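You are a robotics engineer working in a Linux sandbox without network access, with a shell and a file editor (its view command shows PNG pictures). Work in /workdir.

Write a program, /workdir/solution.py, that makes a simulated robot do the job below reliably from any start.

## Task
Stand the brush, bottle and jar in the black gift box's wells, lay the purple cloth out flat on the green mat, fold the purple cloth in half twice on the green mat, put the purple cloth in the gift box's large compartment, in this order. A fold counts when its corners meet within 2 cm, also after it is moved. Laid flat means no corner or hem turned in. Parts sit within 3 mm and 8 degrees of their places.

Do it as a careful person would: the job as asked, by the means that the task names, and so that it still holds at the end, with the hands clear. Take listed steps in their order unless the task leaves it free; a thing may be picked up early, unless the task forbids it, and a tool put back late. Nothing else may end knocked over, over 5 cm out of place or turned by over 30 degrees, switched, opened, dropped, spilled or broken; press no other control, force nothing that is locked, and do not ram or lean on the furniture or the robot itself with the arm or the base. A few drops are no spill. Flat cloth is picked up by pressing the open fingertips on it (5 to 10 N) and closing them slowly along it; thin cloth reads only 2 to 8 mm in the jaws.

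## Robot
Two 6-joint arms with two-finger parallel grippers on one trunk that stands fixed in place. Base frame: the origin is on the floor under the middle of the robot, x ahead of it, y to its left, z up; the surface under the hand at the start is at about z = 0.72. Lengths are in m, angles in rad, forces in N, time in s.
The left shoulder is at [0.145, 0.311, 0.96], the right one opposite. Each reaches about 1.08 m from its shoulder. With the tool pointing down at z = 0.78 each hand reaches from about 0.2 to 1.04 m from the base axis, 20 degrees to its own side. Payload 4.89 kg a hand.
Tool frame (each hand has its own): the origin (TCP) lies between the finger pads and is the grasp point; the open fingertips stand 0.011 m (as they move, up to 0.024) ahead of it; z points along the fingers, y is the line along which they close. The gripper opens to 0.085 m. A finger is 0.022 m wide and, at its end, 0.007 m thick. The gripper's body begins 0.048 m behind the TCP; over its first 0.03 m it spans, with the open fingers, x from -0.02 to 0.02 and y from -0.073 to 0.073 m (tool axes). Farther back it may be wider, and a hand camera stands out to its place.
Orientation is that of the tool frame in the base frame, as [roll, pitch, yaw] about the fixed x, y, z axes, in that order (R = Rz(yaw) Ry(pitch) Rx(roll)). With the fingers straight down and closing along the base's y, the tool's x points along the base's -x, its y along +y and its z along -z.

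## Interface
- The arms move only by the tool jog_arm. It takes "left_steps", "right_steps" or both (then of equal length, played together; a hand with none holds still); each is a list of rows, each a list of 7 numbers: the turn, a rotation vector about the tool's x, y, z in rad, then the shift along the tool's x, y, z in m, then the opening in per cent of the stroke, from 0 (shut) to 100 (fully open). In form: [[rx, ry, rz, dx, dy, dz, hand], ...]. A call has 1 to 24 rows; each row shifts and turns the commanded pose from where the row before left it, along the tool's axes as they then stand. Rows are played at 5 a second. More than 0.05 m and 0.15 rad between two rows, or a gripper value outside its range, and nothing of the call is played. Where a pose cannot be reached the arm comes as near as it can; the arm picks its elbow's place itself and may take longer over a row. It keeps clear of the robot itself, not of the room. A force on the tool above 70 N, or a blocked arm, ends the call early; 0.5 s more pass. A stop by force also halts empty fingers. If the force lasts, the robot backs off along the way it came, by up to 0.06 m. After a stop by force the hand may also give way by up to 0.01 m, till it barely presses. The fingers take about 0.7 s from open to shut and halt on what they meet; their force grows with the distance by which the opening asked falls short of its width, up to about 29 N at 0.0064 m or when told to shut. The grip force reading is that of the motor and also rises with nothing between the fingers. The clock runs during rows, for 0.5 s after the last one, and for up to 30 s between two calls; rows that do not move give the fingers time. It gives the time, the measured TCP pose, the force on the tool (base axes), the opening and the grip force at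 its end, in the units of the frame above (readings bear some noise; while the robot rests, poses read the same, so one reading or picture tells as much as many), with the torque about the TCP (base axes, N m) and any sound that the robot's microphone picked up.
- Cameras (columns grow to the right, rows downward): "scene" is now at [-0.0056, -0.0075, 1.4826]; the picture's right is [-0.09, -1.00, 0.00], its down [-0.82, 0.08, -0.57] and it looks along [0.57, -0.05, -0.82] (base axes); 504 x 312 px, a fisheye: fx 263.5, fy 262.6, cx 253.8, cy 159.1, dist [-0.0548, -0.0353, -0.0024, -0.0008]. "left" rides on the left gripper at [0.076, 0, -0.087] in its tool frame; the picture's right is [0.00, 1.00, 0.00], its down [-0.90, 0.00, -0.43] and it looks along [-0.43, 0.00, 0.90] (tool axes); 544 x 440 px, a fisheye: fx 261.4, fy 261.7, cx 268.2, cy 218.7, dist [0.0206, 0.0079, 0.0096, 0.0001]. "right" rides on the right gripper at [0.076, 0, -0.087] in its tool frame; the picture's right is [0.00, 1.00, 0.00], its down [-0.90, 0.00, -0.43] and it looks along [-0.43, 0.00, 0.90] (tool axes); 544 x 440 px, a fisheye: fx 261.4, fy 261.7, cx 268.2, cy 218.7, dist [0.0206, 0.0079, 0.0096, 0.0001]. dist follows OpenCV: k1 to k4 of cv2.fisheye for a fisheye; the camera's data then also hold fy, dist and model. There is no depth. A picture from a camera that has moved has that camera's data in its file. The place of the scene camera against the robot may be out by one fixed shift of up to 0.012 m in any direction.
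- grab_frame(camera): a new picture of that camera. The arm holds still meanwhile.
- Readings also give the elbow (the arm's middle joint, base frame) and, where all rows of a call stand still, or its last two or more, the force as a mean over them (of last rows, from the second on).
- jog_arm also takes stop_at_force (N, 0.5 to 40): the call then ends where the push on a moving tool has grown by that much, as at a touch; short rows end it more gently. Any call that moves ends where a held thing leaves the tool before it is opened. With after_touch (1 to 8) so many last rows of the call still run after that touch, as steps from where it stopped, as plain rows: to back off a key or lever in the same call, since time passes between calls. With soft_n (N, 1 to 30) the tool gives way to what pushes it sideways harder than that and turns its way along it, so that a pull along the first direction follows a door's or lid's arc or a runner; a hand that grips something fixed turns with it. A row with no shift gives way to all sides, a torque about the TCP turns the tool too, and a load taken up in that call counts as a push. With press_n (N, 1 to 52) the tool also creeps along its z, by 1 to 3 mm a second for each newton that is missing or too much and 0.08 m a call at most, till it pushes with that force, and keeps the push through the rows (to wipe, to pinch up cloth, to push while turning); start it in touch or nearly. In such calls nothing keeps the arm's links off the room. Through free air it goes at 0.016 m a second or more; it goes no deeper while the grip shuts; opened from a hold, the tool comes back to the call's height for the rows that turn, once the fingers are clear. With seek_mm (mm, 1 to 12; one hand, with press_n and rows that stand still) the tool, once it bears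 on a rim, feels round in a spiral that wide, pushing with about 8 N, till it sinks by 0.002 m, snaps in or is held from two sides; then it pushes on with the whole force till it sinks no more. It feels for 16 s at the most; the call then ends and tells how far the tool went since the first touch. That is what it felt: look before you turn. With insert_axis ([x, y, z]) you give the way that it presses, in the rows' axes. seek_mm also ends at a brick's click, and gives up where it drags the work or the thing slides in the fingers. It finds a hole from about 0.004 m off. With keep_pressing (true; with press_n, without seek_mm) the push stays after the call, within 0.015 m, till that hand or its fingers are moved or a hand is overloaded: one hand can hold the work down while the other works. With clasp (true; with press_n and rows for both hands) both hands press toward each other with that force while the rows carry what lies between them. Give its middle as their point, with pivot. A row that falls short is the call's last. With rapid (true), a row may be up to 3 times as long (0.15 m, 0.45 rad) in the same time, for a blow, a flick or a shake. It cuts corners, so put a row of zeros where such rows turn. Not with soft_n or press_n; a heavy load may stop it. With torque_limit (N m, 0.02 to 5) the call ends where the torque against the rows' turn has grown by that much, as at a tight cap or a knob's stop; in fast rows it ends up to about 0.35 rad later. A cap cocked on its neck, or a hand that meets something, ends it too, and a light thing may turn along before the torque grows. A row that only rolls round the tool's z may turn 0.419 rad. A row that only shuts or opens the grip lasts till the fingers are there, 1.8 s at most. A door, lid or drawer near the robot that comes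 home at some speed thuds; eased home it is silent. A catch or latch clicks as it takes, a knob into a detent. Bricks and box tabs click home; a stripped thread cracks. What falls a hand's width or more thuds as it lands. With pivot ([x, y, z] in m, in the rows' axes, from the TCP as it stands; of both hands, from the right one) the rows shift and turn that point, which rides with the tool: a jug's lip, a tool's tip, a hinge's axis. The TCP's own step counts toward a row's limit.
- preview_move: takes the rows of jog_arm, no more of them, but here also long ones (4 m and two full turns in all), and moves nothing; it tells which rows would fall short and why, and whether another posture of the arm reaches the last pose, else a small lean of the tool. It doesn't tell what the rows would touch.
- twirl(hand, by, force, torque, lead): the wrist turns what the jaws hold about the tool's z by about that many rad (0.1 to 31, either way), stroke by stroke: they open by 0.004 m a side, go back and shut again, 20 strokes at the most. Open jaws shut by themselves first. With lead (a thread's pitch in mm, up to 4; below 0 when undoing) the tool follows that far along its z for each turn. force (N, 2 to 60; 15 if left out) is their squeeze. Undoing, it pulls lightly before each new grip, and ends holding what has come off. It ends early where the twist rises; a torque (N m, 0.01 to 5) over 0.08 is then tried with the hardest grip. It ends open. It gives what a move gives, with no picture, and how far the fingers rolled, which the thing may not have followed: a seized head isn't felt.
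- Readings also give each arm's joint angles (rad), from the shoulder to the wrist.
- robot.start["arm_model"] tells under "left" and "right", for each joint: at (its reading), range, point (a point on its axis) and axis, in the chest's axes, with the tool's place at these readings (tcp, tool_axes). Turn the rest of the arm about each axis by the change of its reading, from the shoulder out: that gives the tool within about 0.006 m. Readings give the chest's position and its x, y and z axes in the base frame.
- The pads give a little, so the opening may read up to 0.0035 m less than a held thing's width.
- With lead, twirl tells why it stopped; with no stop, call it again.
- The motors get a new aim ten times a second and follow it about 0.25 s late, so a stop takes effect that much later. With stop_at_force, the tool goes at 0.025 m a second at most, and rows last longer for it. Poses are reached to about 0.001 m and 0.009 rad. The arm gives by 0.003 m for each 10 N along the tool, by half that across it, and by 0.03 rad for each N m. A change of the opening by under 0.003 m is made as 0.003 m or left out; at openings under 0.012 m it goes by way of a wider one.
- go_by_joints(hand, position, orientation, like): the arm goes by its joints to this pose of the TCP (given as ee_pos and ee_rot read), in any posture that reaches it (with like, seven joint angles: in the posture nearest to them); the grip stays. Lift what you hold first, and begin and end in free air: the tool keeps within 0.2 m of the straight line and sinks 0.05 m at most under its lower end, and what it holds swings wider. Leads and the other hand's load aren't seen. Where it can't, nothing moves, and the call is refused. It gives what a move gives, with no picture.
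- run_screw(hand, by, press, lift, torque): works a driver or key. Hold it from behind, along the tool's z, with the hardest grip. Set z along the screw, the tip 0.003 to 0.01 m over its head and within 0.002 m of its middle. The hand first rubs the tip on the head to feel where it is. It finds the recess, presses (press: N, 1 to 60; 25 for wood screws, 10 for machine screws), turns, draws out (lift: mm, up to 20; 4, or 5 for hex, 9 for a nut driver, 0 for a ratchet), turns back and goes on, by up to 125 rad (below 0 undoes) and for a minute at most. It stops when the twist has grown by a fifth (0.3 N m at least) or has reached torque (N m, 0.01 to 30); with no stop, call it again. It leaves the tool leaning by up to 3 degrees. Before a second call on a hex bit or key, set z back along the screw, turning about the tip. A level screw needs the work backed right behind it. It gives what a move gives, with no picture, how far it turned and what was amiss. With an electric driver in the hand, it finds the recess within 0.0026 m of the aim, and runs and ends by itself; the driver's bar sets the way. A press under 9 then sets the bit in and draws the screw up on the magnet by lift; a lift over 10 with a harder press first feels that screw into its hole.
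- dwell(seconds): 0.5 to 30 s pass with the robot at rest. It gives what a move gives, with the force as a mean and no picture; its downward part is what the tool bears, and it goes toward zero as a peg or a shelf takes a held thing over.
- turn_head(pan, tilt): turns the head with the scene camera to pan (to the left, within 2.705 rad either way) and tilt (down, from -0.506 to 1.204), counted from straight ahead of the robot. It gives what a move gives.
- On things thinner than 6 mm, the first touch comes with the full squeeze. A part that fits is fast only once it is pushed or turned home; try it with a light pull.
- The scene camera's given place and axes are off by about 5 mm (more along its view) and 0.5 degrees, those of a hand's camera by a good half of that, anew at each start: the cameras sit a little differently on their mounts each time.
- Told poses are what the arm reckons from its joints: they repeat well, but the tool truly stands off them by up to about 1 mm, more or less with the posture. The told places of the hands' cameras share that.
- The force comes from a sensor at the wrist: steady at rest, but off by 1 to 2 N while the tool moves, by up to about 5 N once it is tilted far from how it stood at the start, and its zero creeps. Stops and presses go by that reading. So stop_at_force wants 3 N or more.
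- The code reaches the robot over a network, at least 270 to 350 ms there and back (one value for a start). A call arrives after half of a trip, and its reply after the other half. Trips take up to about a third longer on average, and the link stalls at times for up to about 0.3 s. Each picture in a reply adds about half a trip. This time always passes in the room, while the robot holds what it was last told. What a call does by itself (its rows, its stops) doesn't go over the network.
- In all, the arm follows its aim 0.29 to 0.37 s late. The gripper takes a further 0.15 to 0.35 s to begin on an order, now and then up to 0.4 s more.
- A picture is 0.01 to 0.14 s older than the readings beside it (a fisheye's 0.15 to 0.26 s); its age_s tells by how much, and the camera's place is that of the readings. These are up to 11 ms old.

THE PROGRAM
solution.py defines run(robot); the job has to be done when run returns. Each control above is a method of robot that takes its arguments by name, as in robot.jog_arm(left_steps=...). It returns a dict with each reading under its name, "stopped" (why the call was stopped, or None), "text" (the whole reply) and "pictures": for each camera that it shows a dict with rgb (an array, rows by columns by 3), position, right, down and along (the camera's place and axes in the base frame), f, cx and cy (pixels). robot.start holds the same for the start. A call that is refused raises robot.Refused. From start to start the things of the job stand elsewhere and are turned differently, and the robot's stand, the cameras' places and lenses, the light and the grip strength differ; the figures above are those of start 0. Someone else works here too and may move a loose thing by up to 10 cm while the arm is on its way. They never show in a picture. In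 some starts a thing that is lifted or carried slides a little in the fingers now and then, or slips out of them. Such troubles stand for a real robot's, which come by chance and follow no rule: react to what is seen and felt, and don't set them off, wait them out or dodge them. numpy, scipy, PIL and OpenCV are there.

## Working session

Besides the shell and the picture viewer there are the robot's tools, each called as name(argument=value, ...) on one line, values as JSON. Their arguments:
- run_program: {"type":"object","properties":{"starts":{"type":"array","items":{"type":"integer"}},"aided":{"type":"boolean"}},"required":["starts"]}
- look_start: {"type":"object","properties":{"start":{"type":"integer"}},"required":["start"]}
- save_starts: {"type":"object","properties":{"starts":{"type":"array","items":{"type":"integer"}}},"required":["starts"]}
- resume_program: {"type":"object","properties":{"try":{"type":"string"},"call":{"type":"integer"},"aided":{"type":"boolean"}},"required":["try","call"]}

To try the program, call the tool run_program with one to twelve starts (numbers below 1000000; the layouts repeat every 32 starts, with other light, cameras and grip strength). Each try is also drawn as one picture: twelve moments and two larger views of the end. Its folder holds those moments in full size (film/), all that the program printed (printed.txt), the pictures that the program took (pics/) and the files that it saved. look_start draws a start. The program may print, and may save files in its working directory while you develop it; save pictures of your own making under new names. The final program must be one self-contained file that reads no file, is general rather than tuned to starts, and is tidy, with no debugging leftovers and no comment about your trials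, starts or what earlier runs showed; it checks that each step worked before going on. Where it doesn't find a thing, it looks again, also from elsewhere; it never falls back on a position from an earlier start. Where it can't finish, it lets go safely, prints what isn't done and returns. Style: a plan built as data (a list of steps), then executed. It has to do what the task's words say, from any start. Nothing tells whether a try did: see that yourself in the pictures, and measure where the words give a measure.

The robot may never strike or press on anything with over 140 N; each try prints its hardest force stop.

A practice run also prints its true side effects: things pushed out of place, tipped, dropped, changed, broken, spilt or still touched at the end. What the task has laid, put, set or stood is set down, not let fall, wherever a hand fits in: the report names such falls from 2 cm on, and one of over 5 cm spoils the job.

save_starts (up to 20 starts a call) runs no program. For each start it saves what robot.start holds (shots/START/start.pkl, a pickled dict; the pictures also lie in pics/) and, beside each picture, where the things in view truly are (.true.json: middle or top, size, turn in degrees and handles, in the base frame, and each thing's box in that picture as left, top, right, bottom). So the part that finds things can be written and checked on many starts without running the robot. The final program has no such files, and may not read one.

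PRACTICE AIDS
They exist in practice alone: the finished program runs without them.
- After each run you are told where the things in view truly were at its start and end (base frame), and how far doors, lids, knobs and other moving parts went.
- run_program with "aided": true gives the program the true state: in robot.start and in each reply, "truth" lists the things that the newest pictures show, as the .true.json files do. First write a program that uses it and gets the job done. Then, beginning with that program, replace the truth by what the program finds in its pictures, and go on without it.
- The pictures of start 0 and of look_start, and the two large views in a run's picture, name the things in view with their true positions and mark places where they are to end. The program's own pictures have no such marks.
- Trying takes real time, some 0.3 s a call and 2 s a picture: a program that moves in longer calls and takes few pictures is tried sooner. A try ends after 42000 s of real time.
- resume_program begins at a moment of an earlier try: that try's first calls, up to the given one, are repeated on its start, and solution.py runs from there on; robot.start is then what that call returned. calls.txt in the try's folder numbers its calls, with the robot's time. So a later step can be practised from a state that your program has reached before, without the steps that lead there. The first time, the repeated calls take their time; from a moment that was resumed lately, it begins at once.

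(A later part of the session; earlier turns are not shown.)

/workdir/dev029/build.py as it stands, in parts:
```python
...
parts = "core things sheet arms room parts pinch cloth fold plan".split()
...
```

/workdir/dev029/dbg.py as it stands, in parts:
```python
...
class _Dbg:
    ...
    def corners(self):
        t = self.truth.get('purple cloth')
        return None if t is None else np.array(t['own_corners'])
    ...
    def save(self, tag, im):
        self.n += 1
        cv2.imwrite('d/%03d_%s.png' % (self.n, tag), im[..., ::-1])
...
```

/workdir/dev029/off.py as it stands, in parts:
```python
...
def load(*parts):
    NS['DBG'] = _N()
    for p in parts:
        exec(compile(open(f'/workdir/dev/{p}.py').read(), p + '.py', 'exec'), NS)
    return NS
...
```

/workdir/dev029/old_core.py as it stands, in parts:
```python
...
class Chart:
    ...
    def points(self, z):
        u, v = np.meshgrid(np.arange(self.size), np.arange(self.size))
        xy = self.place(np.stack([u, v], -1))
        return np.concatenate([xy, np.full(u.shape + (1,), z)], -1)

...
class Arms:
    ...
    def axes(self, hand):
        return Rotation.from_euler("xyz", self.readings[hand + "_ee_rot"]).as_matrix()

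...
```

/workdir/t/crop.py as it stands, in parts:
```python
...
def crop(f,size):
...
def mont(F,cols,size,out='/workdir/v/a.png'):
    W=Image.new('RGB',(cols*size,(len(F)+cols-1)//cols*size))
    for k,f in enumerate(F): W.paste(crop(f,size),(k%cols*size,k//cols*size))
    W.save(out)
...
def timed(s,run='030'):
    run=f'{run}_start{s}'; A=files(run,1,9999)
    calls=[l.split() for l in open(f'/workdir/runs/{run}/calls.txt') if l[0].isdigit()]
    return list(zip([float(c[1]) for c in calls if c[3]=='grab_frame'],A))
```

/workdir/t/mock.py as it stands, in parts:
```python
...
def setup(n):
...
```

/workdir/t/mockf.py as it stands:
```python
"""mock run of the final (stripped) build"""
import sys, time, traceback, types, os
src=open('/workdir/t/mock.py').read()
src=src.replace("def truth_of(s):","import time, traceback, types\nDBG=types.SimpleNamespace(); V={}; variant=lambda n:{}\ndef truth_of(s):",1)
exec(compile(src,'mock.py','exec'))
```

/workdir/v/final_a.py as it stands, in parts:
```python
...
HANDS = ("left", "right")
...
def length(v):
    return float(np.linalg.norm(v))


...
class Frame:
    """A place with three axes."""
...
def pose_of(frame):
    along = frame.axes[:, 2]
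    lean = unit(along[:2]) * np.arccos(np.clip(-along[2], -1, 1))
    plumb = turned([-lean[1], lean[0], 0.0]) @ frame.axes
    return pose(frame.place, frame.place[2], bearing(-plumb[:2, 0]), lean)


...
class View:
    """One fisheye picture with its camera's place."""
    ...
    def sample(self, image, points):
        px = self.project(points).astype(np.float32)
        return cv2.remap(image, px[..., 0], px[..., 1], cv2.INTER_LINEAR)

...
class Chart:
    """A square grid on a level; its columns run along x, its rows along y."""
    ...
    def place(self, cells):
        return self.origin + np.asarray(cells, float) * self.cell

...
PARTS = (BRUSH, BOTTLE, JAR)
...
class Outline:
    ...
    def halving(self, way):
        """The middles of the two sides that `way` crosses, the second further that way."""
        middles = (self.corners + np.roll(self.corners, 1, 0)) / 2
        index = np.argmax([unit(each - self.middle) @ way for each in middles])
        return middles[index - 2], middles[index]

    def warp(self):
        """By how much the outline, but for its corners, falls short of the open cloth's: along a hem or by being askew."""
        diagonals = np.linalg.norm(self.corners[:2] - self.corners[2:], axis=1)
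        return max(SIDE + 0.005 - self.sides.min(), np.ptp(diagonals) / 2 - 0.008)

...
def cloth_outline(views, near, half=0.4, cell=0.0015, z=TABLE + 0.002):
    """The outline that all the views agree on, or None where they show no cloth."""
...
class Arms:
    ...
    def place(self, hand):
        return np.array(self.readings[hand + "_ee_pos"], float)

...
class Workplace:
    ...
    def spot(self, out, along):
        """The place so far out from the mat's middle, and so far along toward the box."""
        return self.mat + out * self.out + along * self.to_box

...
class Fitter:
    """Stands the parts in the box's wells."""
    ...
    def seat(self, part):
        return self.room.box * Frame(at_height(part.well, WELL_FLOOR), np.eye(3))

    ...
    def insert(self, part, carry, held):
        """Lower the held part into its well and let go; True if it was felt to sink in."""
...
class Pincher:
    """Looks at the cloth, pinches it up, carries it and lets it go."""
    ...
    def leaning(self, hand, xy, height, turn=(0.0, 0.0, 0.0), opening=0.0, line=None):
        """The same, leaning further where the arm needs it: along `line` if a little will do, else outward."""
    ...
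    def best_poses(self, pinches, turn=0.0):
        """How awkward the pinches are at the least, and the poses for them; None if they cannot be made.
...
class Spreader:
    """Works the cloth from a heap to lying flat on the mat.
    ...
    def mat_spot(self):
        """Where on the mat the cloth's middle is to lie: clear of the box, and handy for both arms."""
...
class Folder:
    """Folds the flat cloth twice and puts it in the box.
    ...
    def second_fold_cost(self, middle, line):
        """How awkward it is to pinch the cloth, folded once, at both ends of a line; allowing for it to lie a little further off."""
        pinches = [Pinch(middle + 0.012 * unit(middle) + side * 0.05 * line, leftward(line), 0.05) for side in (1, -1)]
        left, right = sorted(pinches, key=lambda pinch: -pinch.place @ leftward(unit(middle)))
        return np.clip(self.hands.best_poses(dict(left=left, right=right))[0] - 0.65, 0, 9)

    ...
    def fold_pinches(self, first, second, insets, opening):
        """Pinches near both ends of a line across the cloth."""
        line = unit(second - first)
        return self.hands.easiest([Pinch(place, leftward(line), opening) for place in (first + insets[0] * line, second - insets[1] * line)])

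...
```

View /workdir/v/a.png

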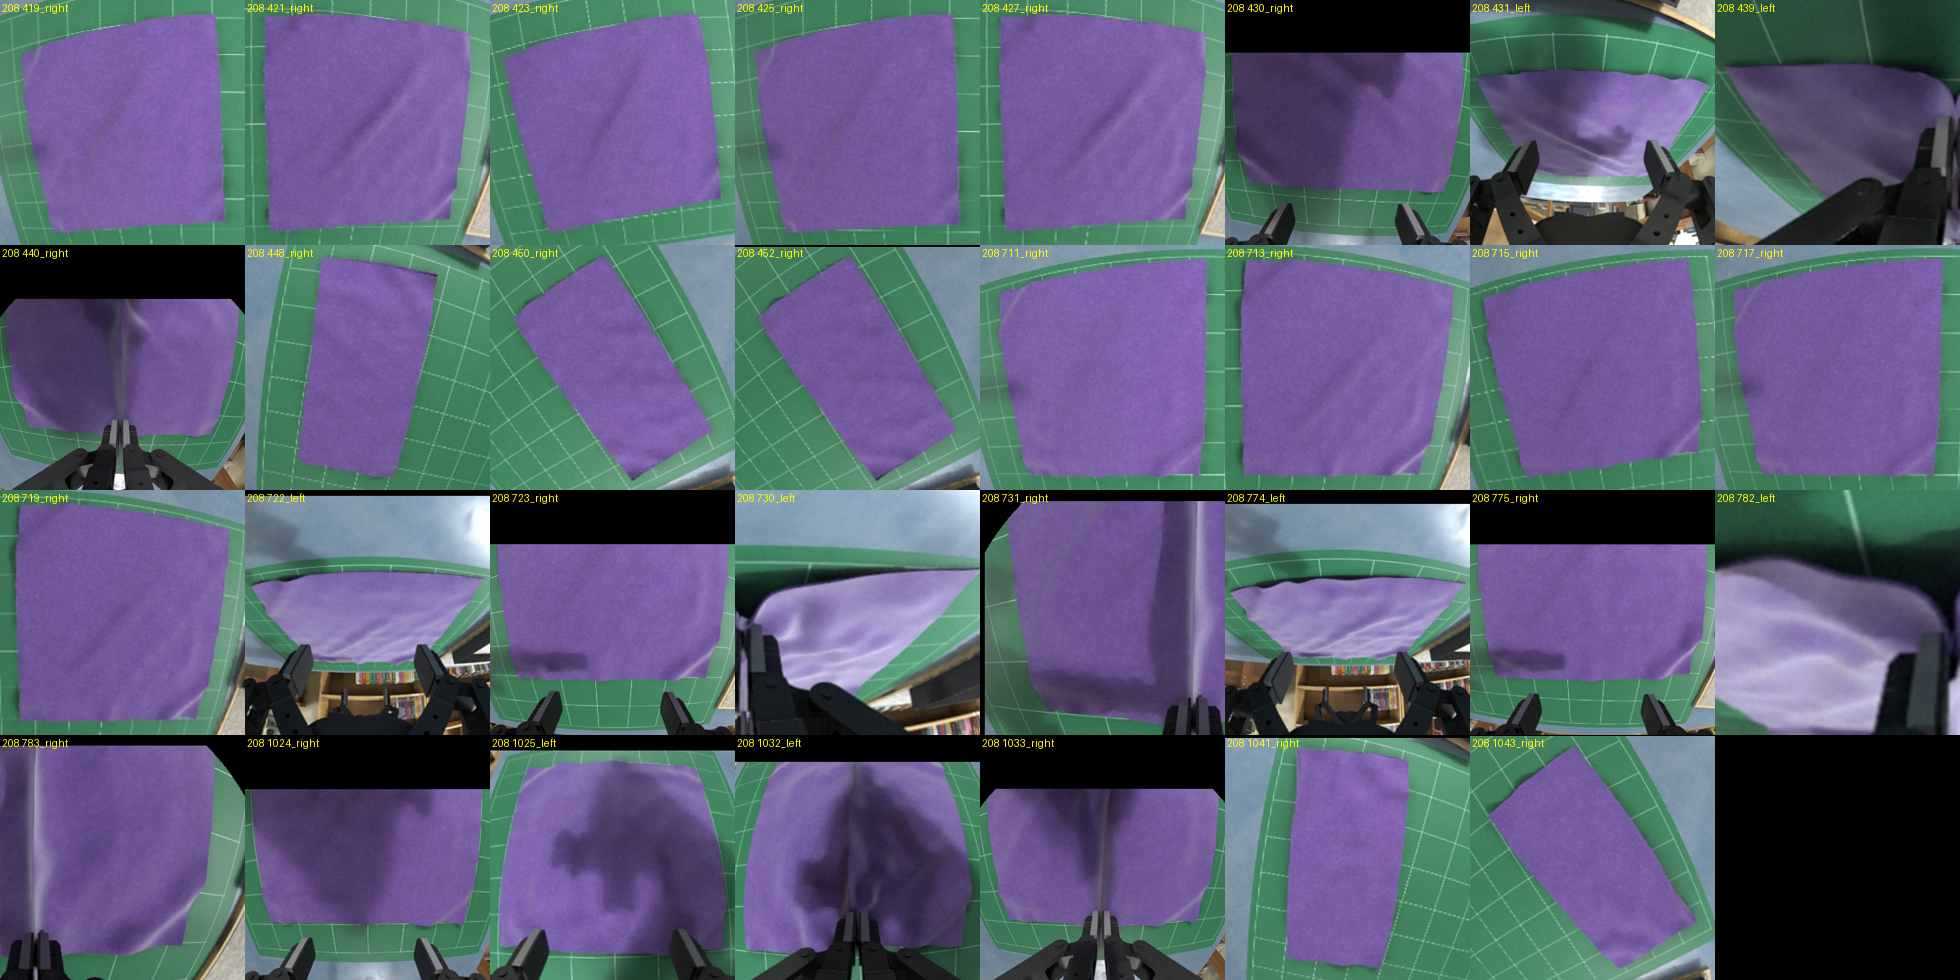

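```bash
cd /workdir; cat > t/geo.py <<'EOF'
import sys; sys.argv=sys.argv[:1]
exec(open('/workdir/t/mockf.py').read())
sys.path.insert(0,'/workdir/t')
import crop
from PIL import Image
def view(f,opening=0.085):
    j=json.load(open(f[:-4]+'.json')); j['rgb']=np.array(Image.open(f).convert('RGB')); return View(j,opening,(0,0))
def P(s,n,run='030'): return glob.glob(f'/workdir/runs/{run}_start{s}/pics/{n:03d}_*.png')[0]
def tool(f):
    v=view(f); R=np.array([[0,1,0],[-0.9,0,-0.43],[-0.43,0,0.9]]).T; R=Rotation.from_matrix(R).as_matrix(); A=v.axes@R.T; return pose_of(Frame(v.place-A@(0.076,0,-0.087),A))
np.set_printoptions(precision=3,suppress=True,linewidth=200)
EOF
cat > t/g1.py <<'EOF'
exec(open('/workdir/t/geo.py').read())
T,r,room=setup(16); H=Pincher(room); S=Spreader(H); F=Folder(H)
for p in PARTS: room.parts[p.name]=Fitter(room).seat(p)
print('mat',room.mat,'mat_spot',S.mat_spot())
for ns in ([423],[448,450],[715],[1041,1043]):
    o=cloth_outline([view(P(208,n)) for n in ns],room.mat); print(ns,o.middle,o.corners.tolist() and o.corners.ravel())
    if len(ns)==1:
        for way in (room.out,room.left):
            pin=F.fold_pinches(*o.halving(way),(0.02,0.02),0.046); print('  ',way,H.best_poses(pin))
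for n in (430,431,439,440,722,723,730,731,782,783,1032,1033): print(n,os.path.basename(P(208,n)),tool(P(208,n)))
print('second fold cost map; rows x, cols y; line = out / left')
for line in (room.out,room.left):
  for x in np.arange(0.62,0.86,0.03): print(round(x,2),np.array([F.second_fold_cost(np.array([x,y]),line) for y in np.arange(-0.56,-0.24,0.04)]))
EOF
python t/g1.py
```

```text
mat [ 0.76 -0.41] mat_spot [ 0.723 -0.37 ]
[423] [ 0.755 -0.398] [ 0.603 -0.258  0.618 -0.547  0.909 -0.538  0.891 -0.249]
   [ 1. -0.] (inf, None)
   [0. 1.] (np.float64(0.7596632112742986), {'right': array([ 0.762, -0.523,  0.741, -1.512,  0.   ,  0.   ]), 'left': array([ 0.747, -0.265,  0.744, -1.512,  0.026, -0.439])})
[448, 450] [ 0.684 -0.383] [ 0.607 -0.245  0.621 -0.526  0.761 -0.527  0.746 -0.233]
[715] [ 0.711 -0.391] [ 0.565 -0.243  0.568 -0.54   0.857 -0.535  0.854 -0.248]
   [ 1. -0.] (np.float64(0.726717936579651), {'left': array([ 0.575, -0.391,  0.744, -0.001,  0.56 , -0.   ]), 'right': array([ 0.836, -0.391,  0.741, -0.001,  0.   ,  0.   ])})
   [0. 1.] (np.float64(0.5624695281593497), {'right': array([ 0.713, -0.517,  0.741, -1.559,  0.   ,  0.   ]), 'left': array([ 0.709, -0.26 ,  0.743, -1.559,  0.003, -0.24 ])})
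[1041, 1043] [ 0.67  -0.378] [ 0.588 -0.24   0.615 -0.531  0.758 -0.514  0.72  -0.226]
430 430_right.png [ 0.766 -0.519  0.81  -1.503 -0.     0.   ]
431 431_left.png [ 0.749 -0.263  0.814 -1.501  0.025 -0.402]
439 439_left.png [ 0.749 -0.266  0.763 -1.504  0.026 -0.397]
440 440_right.png [ 0.765 -0.52   0.76  -1.503 -0.    -0.   ]
722 722_left.png [ 0.576 -0.388  0.814 -0.     0.559 -0.001]
723 723_right.png [ 0.837 -0.387  0.809  0.004 -0.    -0.   ]
730 730_left.png [ 0.582 -0.39   0.761  0.003  0.555 -0.001]
731 731_right.png [ 0.837 -0.388  0.76   0.005 -0.     0.   ]
782 782_left.png [ 0.594 -0.389  0.76   0.042  0.683  0.028]
783 783_right.png [ 0.849 -0.379  0.76   0.04  -0.002 -0.008]
1032 1032_left.png [ 0.761 -0.282  0.762  1.549 -0.015 -0.6  ]
1033 1033_right.png [ 0.757 -0.536  0.76  -1.592  0.004  0.006]
second fold cost map; rows x, cols y; line = out / left
0.62 [9. 9. 9. 9. 9. 9. 9. 9. 9.]
0.65 [9. 9. 9. 9. 9. 9. 9. 9. 9.]
0.68 [9. 9. 9. 9. 9. 9. 9. 9. 9.]
0.71 [9. 9. 9. 9. 9. 9. 9. 9. 9.]
0.74 [9. 9. 9. 9. 9. 9. 9. 9. 9.]
0.77 [9. 9. 9. 9. 9. 9. 9. 9. 9.]
0.8 [9. 9. 9. 9. 9. 9. 9. 9. 9.]
0.83 [9. 9. 9. 9. 9. 9. 9. 9. 9.]
0.62 [9.    9.    0.916 0.246 0.076 0.055 0.05  0.045 0.182]
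0.65 [9.    9.    9.    0.458 0.201 0.    0.052 0.047 0.193]
0.68 [9.    9.    9.    1.132 0.326 0.115 0.095 0.049 0.204]
0.71 [9.    9.    9.    9.    0.868 0.282 0.072 0.051 0.213]
0.74 [9.    9.    9.    9.    9.    0.85  0.239 0.029 0.279]
0.77 [9.    9.    9.    9.    9.    9.    0.815 0.197 0.468]
0.8 [9.    9.    9.    9.    9.    9.    9.    0.797 9.   ]
0.83 [9. 9. 9. 9. 9. 9. 9. 9. 9.]
```

```bash
cd /workdir; cat > t/g2.py <<'EOF'
exec(open('/workdir/t/geo.py').read())
import collections
from PIL import ImageDraw
s=int(os.environ['S']); t0,t1=map(float,os.environ['T'].split(','))
T,r,room=setup(s%32); tiles=[]; last=-99
A=crop.timed(s)
for k,(t,f) in enumerate(A):
    if not t0<t<t1 or 'scene' in f: continue
    v=view(f)
    if v.place[2]<1.08 or t-last<9: continue
    last=t
    o=cloth_outline([v],v.place[:2])
    if o is None: continue
    ch=Chart(o.centre,0.21,0.42/190); im=np.ascontiguousarray(v.sample(v.rgb,ch.points).transpose(1,0,2)[::-1,::-1]); I=Image.fromarray(im)
    ImageDraw.Draw(I).text((2,2),'%d %.2f w%d f%d\n%.2f %.2f'%(t,o.share,1000*o.warp(),1000*o.faults.max(),*o.centre),fill=(255,255,0)); tiles.append(I)
W=Image.new('RGB',(1900,(len(tiles)+9)//10*190))
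for k,I in enumerate(tiles): W.paste(I,(k%10*190,k//10*190))
W.save('/workdir/v/a.png'); print(len(tiles))
EOF
S=211 T=494,3010 python t/g2.py
```

```text
48
```

View /workdir/v/a.png

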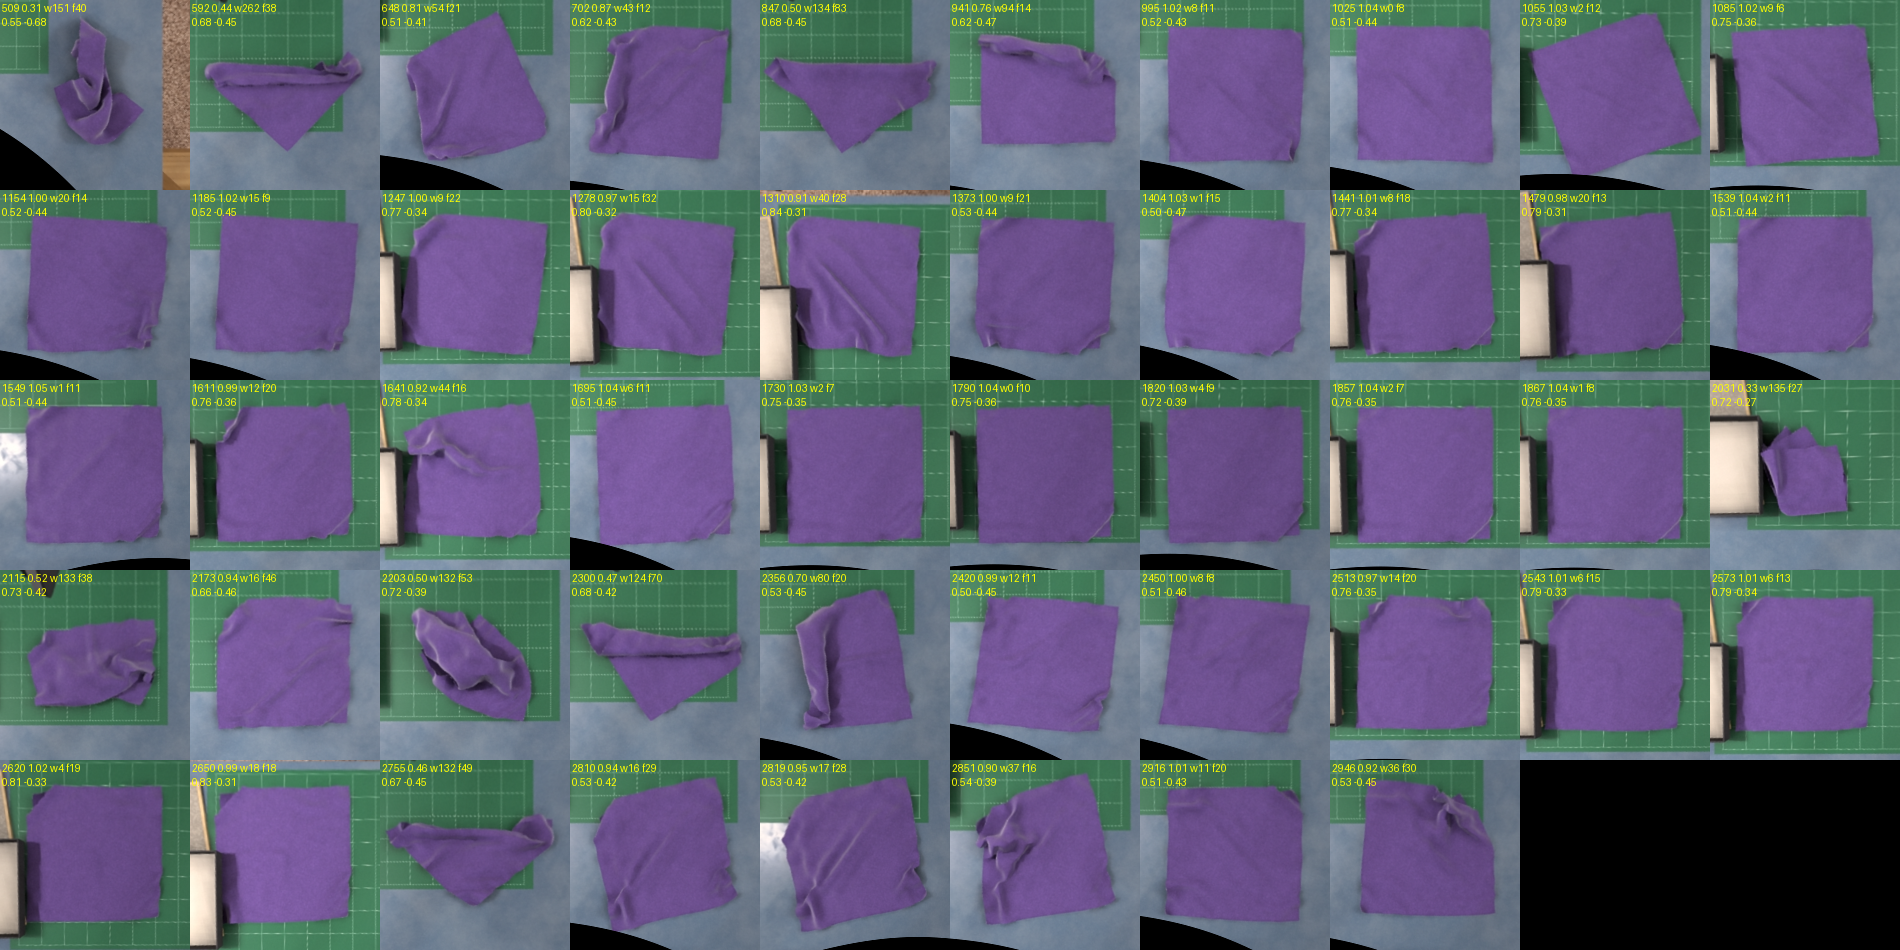

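```bash
cd /workdir; python - <<'EOF'
import sys; sys.path.insert(0,'t')
from crop import *
F=[]
for s,t in ((201,1080),(206,1066),(210,1323),(211,2027),(201,1651),(206,1640),(210,1772)):
    A=[f for tt,f in timed(s) if tt<=t+0.6]
    F+=A[-8:]
mont(F,8,240)
EOF
```

```text
(no output)
```

View /workdir/v/a.png

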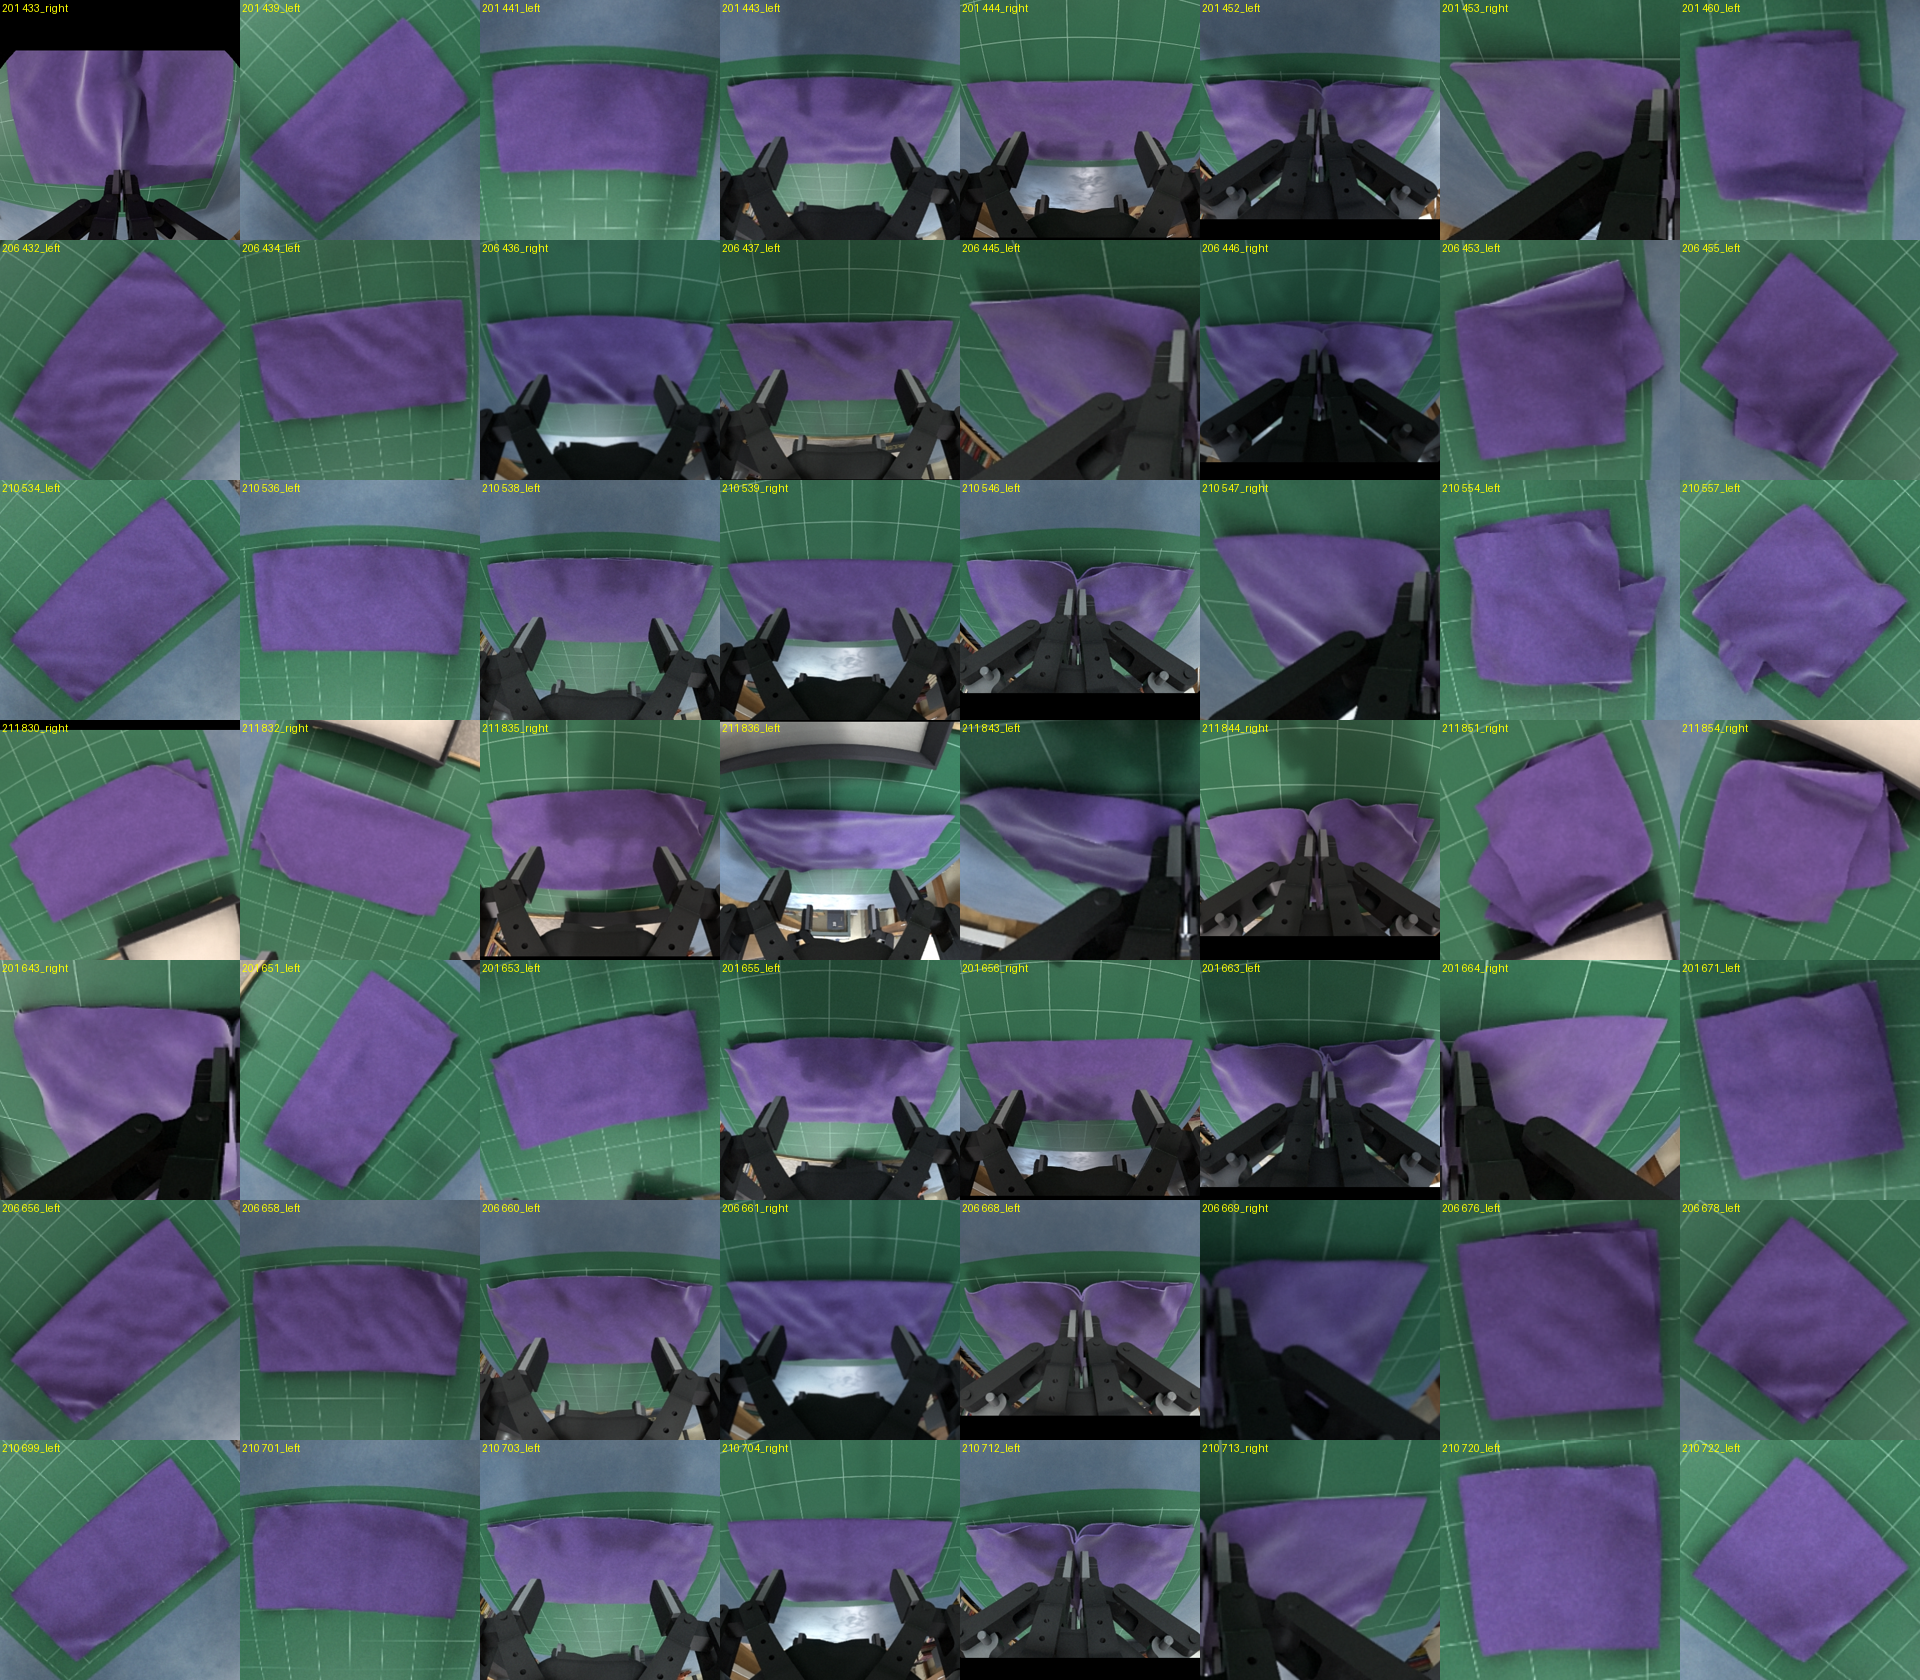

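```bash
cd /workdir; cat > t/g3.py <<'EOF'
exec(open('/workdir/t/geo.py').read())
def measures(o):
    near=np.linalg.norm(o.points[:,None]-o.corners,axis=2).min(0)
    quad=(o.corners*1000).astype(np.float32)
    d=np.array([cv2.pointPolygonTest(quad,tuple(p*1000),True) for p in o.points])
    hull=cv2.convexHull((o.points*1000).astype(np.float32))
    notch=max(cv2.pointPolygonTest(hull,tuple(p*1000),True) for p in o.points)
    return 'gaps %4.1f near %4.1f blunt %4.1f in %4.1f out %4.1f notch %4.1f'%(o.gaps.max()*1000,near.max()*1000,o.blunt.max()*1000,d.max(),-d.min(),notch)+' sides '+str((o.sides*1000).round())
for s in (200,201,202,203,204,205,206,207,209,210):
    A=crop.timed(s); L=open(f'/workdir/runs/030_start{s}/printed.txt').read().split('\n')
    for key,z in (('half again: done',0.725),('layers of the purple cloth: done',0.725),('large compartment: done',0.737)):
        t=[float(l.split()[0]) for l in L if key in l][-1]
        V2=[view(f) for tt,f in A if tt<=t+0.6][-2:]
        o=cloth_outline(V2,V2[0].place[:2],z=z); print(s,key[:6],measures(o))
EOF
cat > t/g4.py <<'EOF'
exec(open('/workdir/t/geo.py').read())
seen=set()
for n in range(32):
    T,r,room=setup(n); H=Pincher(room); S=Spreader(H); F=Folder(H)
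    for p in PARTS: room.parts[p.name]=Fitter(room).seat(p)
    key=tuple(room.mat.round(2))
    ms=S.mat_spot()
    lean=max(length(H.leaning(hand, ms + 0.125 * (room.out + side * room.left), 0.006)[4:]) for hand, side in zip(HANDS, (1, -1)))
    def cost(c,way): return H.best_poses(F.fold_pinches(c-way*0.145,c+way*0.145,(0.02,0.02),0.046))[0]
    print(n,room.mat.round(2),(ms-room.mat).round(3),'lean %.2f'%lean,'fold1 out/left %.2f %.2f'%(cost(ms,room.out),cost(ms,room.left)),'off',np.array([cost(ms+d,room.out) for d in ((0.025,0),(0,-0.025),(0.025,-0.025),(0,0.025),(-0.02,0))]).round(1),
       'fold2 after out/left',np.array([min(F.second_fold_cost(room.spot(a,b),line) for a in (-0.05,0.05) for b in (-0.1,0.1)) for line in (room.left,room.out)]).round(1),flush=True)
EOF
(python t/g3.py > /tmp/a.txt & timeout 200 python t/g4.py > /tmp/b.txt; wait); cat /tmp/a.txt /tmp/b.txt
```

```text
200 half a gaps 11.7 near 13.2 blunt  1.6 in 11.4 out  9.2 notch  8.0 sides [150. 143. 145. 152.]
200 layers gaps 14.0 near 16.9 blunt -0.6 in 15.6 out  6.9 notch  8.8 sides [154. 155. 150. 148.]
200 large  gaps 14.4 near 17.6 blunt  3.4 in 15.2 out  5.7 notch  9.3 sides [157. 160. 154. 146.]
201 half a gaps 21.0 near 21.0 blunt  8.1 in 11.1 out 44.7 notch 16.8 sides [136.  92. 150.  82.]
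201 layers gaps  6.0 near  6.2 blunt  1.8 in  4.2 out  1.6 notch  2.1 sides [143. 145. 145. 145.]
201 large  gaps  1.9 near  2.1 blunt -2.5 in  1.6 out  2.0 notch  1.9 sides [148. 151. 150. 147.]
202 half a gaps  1.9 near  1.9 blunt -0.9 in  1.2 out  2.8 notch  2.8 sides [141. 147. 144. 148.]
202 layers gaps  3.6 near  3.9 blunt -2.4 in  2.5 out  2.3 notch  2.8 sides [139. 148. 143. 147.]
202 large  gaps  5.8 near  5.8 blunt  1.8 in  3.7 out  3.2 notch  4.2 sides [143. 146. 150. 144.]
203 half a gaps  3.8 near  4.0 blunt -0.7 in  2.8 out  2.7 notch  2.6 sides [146. 149. 146. 139.]
203 layers gaps  4.4 near  4.6 blunt -2.1 in  2.8 out  2.2 notch  2.8 sides [140. 145. 147. 146.]
203 large  gaps  5.1 near  6.3 blunt  3.7 in  6.1 out  2.1 notch  3.6 sides [135. 141. 140. 144.]
204 half a gaps  3.3 near  3.3 blunt  1.2 in  2.3 out  1.6 notch  3.0 sides [140. 144. 142. 145.]
204 layers gaps  1.1 near  1.2 blunt -2.3 in  1.1 out  1.9 notch  2.6 sides [138. 144. 140. 144.]
204 large  gaps  2.8 near  2.8 blunt -2.0 in  1.7 out  2.8 notch  3.5 sides [144. 139. 143. 139.]
205 half a gaps  4.0 near  4.3 blunt -2.4 in  3.1 out  2.2 notch  3.0 sides [146. 146. 150. 145.]
205 layers gaps  4.1 near  4.2 blunt -2.3 in  2.7 out  2.2 notch  2.8 sides [144. 144. 150. 145.]
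205 large  gaps  4.9 near  4.9 blunt -2.5 in  3.2 out  2.9 notch  3.3 sides [148. 141. 154. 136.]
206 half a gaps  6.3 near  7.3 blunt -0.9 in  5.9 out  3.3 notch  3.1 sides [145. 150. 153. 146.]
206 layers gaps  6.5 near  7.4 blunt -2.5 in  5.9 out  2.9 notch  3.3 sides [146. 150. 152. 146.]
206 large  gaps  3.6 near  4.1 blunt -2.1 in  3.2 out  4.3 notch  4.5 sides [139. 139. 145. 145.]
207 half a gaps  7.0 near  7.4 blunt 11.6 in  5.3 out  1.1 notch  2.1 sides [147. 147. 149. 143.]
207 layers gaps  5.4 near  7.5 blunt  8.1 in  6.1 out  4.2 notch  6.5 sides [134. 145. 157. 145.]
207 large  gaps  6.6 near  6.6 blunt  5.8 in  4.6 out  1.4 notch  2.2 sides [149. 147. 146. 138.]
209 half a gaps  7.1 near  7.6 blunt -0.1 in  5.6 out  3.8 notch  3.7 sides [145. 146. 142. 142.]
209 layers gaps  6.8 near  6.8 blunt -0.0 in  4.4 out  5.1 notch  4.7 sides [142. 143. 141. 146.]
209 large  gaps  8.2 near  8.4 blunt 17.9 in  6.2 out  8.7 notch 11.4 sides [136. 141. 139. 138.]
210 half a gaps  3.4 near  4.0 blunt  1.9 in  2.8 out  3.2 notch  3.2 sides [148. 146. 144. 145.]
210 layers gaps  2.8 near  3.0 blunt -0.1 in  2.4 out  8.1 notch  7.0 sides [145. 142. 136. 138.]
210 large  gaps  9.6 near 11.2 blunt  3.8 in  7.7 out  8.0 notch 12.6 sides [141. 126. 144. 137.]
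0 [ 0.76 -0.26] [-0.037  0.04 ] lean 0.14 fold1 out/left 0.30 0.38 off [0.3 0.3 0.3 0.3 0.3] fold2 after out/left [0. 9.]
1 [ 0.76 -0.31] [-0.037  0.02 ] lean 0.30 fold1 out/left 0.45 0.36 off [0.5 0.5 0.7 0.3 0.4] fold2 after out/left [0. 9.]
2 [ 0.81 -0.31] [-0.037  0.03 ] lean 0.46 fold1 out/left 0.52 0.45 off [0.9 0.8 inf 0.4 0.4] fold2 after out/left [0. 9.]
3 [ 0.76 -0.31] [-0.037  0.03 ] lean 0.28 fold1 out/left 0.40 0.36 off [0.4 0.5 0.6 0.3 0.3] fold2 after out/left [0. 9.]
4 [0.44 0.01] [ 0.038 -0.01 ] lean 0.00 fold1 out/left 0.17 0.37 off [0.2 0.2 0.2 0.2 0.2] fold2 after out/left [0.  0.3]
5 [ 0.76 -0.31] [-0.037  0.04 ] lean 0.24 fold1 out/left 0.34 0.36 off [0.4 0.5 0.5 0.3 0.3] fold2 after out/left [0. 9.]
6 [ 0.44 -0.09] [0.025 0.04 ] lean 0.00 fold1 out/left 0.18 0.36 off [0.2 0.2 0.2 0.2 0.2] fold2 after out/left [0.  0.2]
7 [0.44 0.01] [ 0.038 -0.01 ] lean 0.00 fold1 out/left 0.17 0.37 off [0.2 0.2 0.2 0.2 0.2] fold2 after out/left [0.  0.3]
8 [ 0.76 -0.21] [-0.037  0.04 ] lean 0.04 fold1 out/left 0.28 0.40 off [0.3 0.3 0.3 0.3 0.3] fold2 after out/left [0. 9.]
9 [0.44 0.01] [0.038 0.01 ] lean 0.00 fold1 out/left 0.17 0.37 off [0.2 0.2 0.2 0.2 0.2] fold2 after out/left [0.  0.3]
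10 [ 0.76 -0.21] [-0.037  0.04 ] lean 0.04 fold1 out/left 0.28 0.40 off [0.3 0.3 0.3 0.3 0.3] fold2 after out/left [0. 9.]
11 [ 0.81 -0.31] [-0.037  0.05 ] lean 0.40 fold1 out/left 0.38 0.37 off [0.6 0.5 inf 0.3 0.4] fold2 after out/left [0. 9.]
12 [0.44 0.01] [ 0.038 -0.01 ] lean 0.00 fold1 out/left 0.17 0.37 off [0.2 0.2 0.2 0.2 0.2] fold2 after out/left [0.  0.3]
13 [0.44 0.01] [0.038 0.01 ] lean 0.00 fold1 out/left 0.17 0.37 off [0.2 0.2 0.2 0.2 0.2] fold2 after out/left [0.  0.3]
14 [0.44 0.01] [ 0.038 -0.01 ] lean 0.00 fold1 out/left 0.17 0.37 off [0.2 0.2 0.2 0.2 0.2] fold2 after out/left [0.  0.3]
15 [ 0.81 -0.26] [-0.037 -0.02 ] lean 0.46 fold1 out/left 0.52 0.45 off [0.9 0.8 inf 0.4 0.4] fold2 after out/left [9. 9.]
16 [ 0.76 -0.41] [-0.037  0.04 ] lean 0.54 fold1 out/left 0.83 0.53 off [0.8 1.1 inf 0.7 0.8] fold2 after out/left [0. 9.]
17 [ 0.76 -0.26] [-0.037  0.   ] lean 0.22 fold1 out/left 0.31 0.37 off [0.3 0.4 0.4 0.3 0.3] fold2 after out/left [0. 9.]
18 [0.44 0.01] [ 0.038 -0.01 ] lean 0.00 fold1 out/left 0.17 0.37 off [0.2 0.2 0.2 0.2 0.2] fold2 after out/left [0.  0.3]
19 [ 0.81 -0.36] [-0.05  0.  ] lean 0.70 fold1 out/left 0.99 0.67 off [1.6 inf inf 0.9 0.9] fold2 after out/left [9. 9.]
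20 [ 0.76 -0.21] [-0.037 -0.05 ] lean 0.22 fold1 out/left 0.31 0.37 off [0.3 0.4 0.4 0.3 0.3] fold2 after out/left [0. 9.]
21 [0.44 0.01] [ 0.038 -0.01 ] lean 0.00 fold1 out/left 0.17 0.37 off [0.2 0.2 0.2 0.2 0.2] fold2 after out/left [0.  0.3]
22 [ 0.76 -0.21] [-0.037  0.04 ] lean 0.04 fold1 out/left 0.28 0.40 off [0.3 0.3 0.3 0.3 0.3] fold2 after out/left [0. 9.]
23 [ 0.76 -0.41] [-0.037  0.03 ] lean 0.58 fold1 out/left 0.73 0.57 off [0.9 inf inf 0.8 0.8] fold2 after out/left [0. 9.]
24 [ 0.81 -0.26] [-0.037  0.04 ] lean 0.30 fold1 out/left 0.30 0.39 off [0.3 0.3 0.3 0.3 0.3] fold2 after out/left [0. 9.]
25 [ 0.44 -0.19] [0.038 0.04 ] lean 0.00 fold1 out/left 0.16 0.38 off [0.2 0.2 0.1 0.2 0.2] fold2 after out/left [0.  0.2]
26 [ 0.76 -0.31] [-0.037  0.04 ] lean 0.24 fold1 out/left 0.34 0.36 off [0.4 0.5 0.5 0.3 0.3] fold2 after out/left [0. 9.]
27 [ 0.76 -0.21] [-0.037  0.04 ] lean 0.04 fold1 out/left 0.28 0.40 off [0.3 0.3 0.3 0.3 0.3] fold2 after out/left [0. 9.]
28 [ 0.81 -0.36] [-0.037  0.04 ] lean 0.60 fold1 out/left 1.00 0.60 off [inf 1.1 inf 0.7 0.7] fold2 after out/left [0.1 9. ]
29 [ 0.76 -0.31] [-0.037  0.04 ] lean 0.24 fold1 out/left 0.34 0.36 off [0.4 0.5 0.5 0.3 0.3] fold2 after out/left [0. 9.]
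30 [ 0.76 -0.36] [-0.037  0.01 ] lean 0.48 fold1 out/left 0.78 0.46 off [0.9 0.8 0.9 0.7 0.7] fold2 after out/left [0. 9.]
31 [0.59 0.04] [-0.011  0.046] lean 0.00 fold1 out/left 0.18 0.26 off [0.2 0.2 0.2 0.2 0.2] fold2 after out/left [0. 0.]
```

```bash
cd /workdir; S=208 T=433,3070 python t/g2.py
```

```text
59
```

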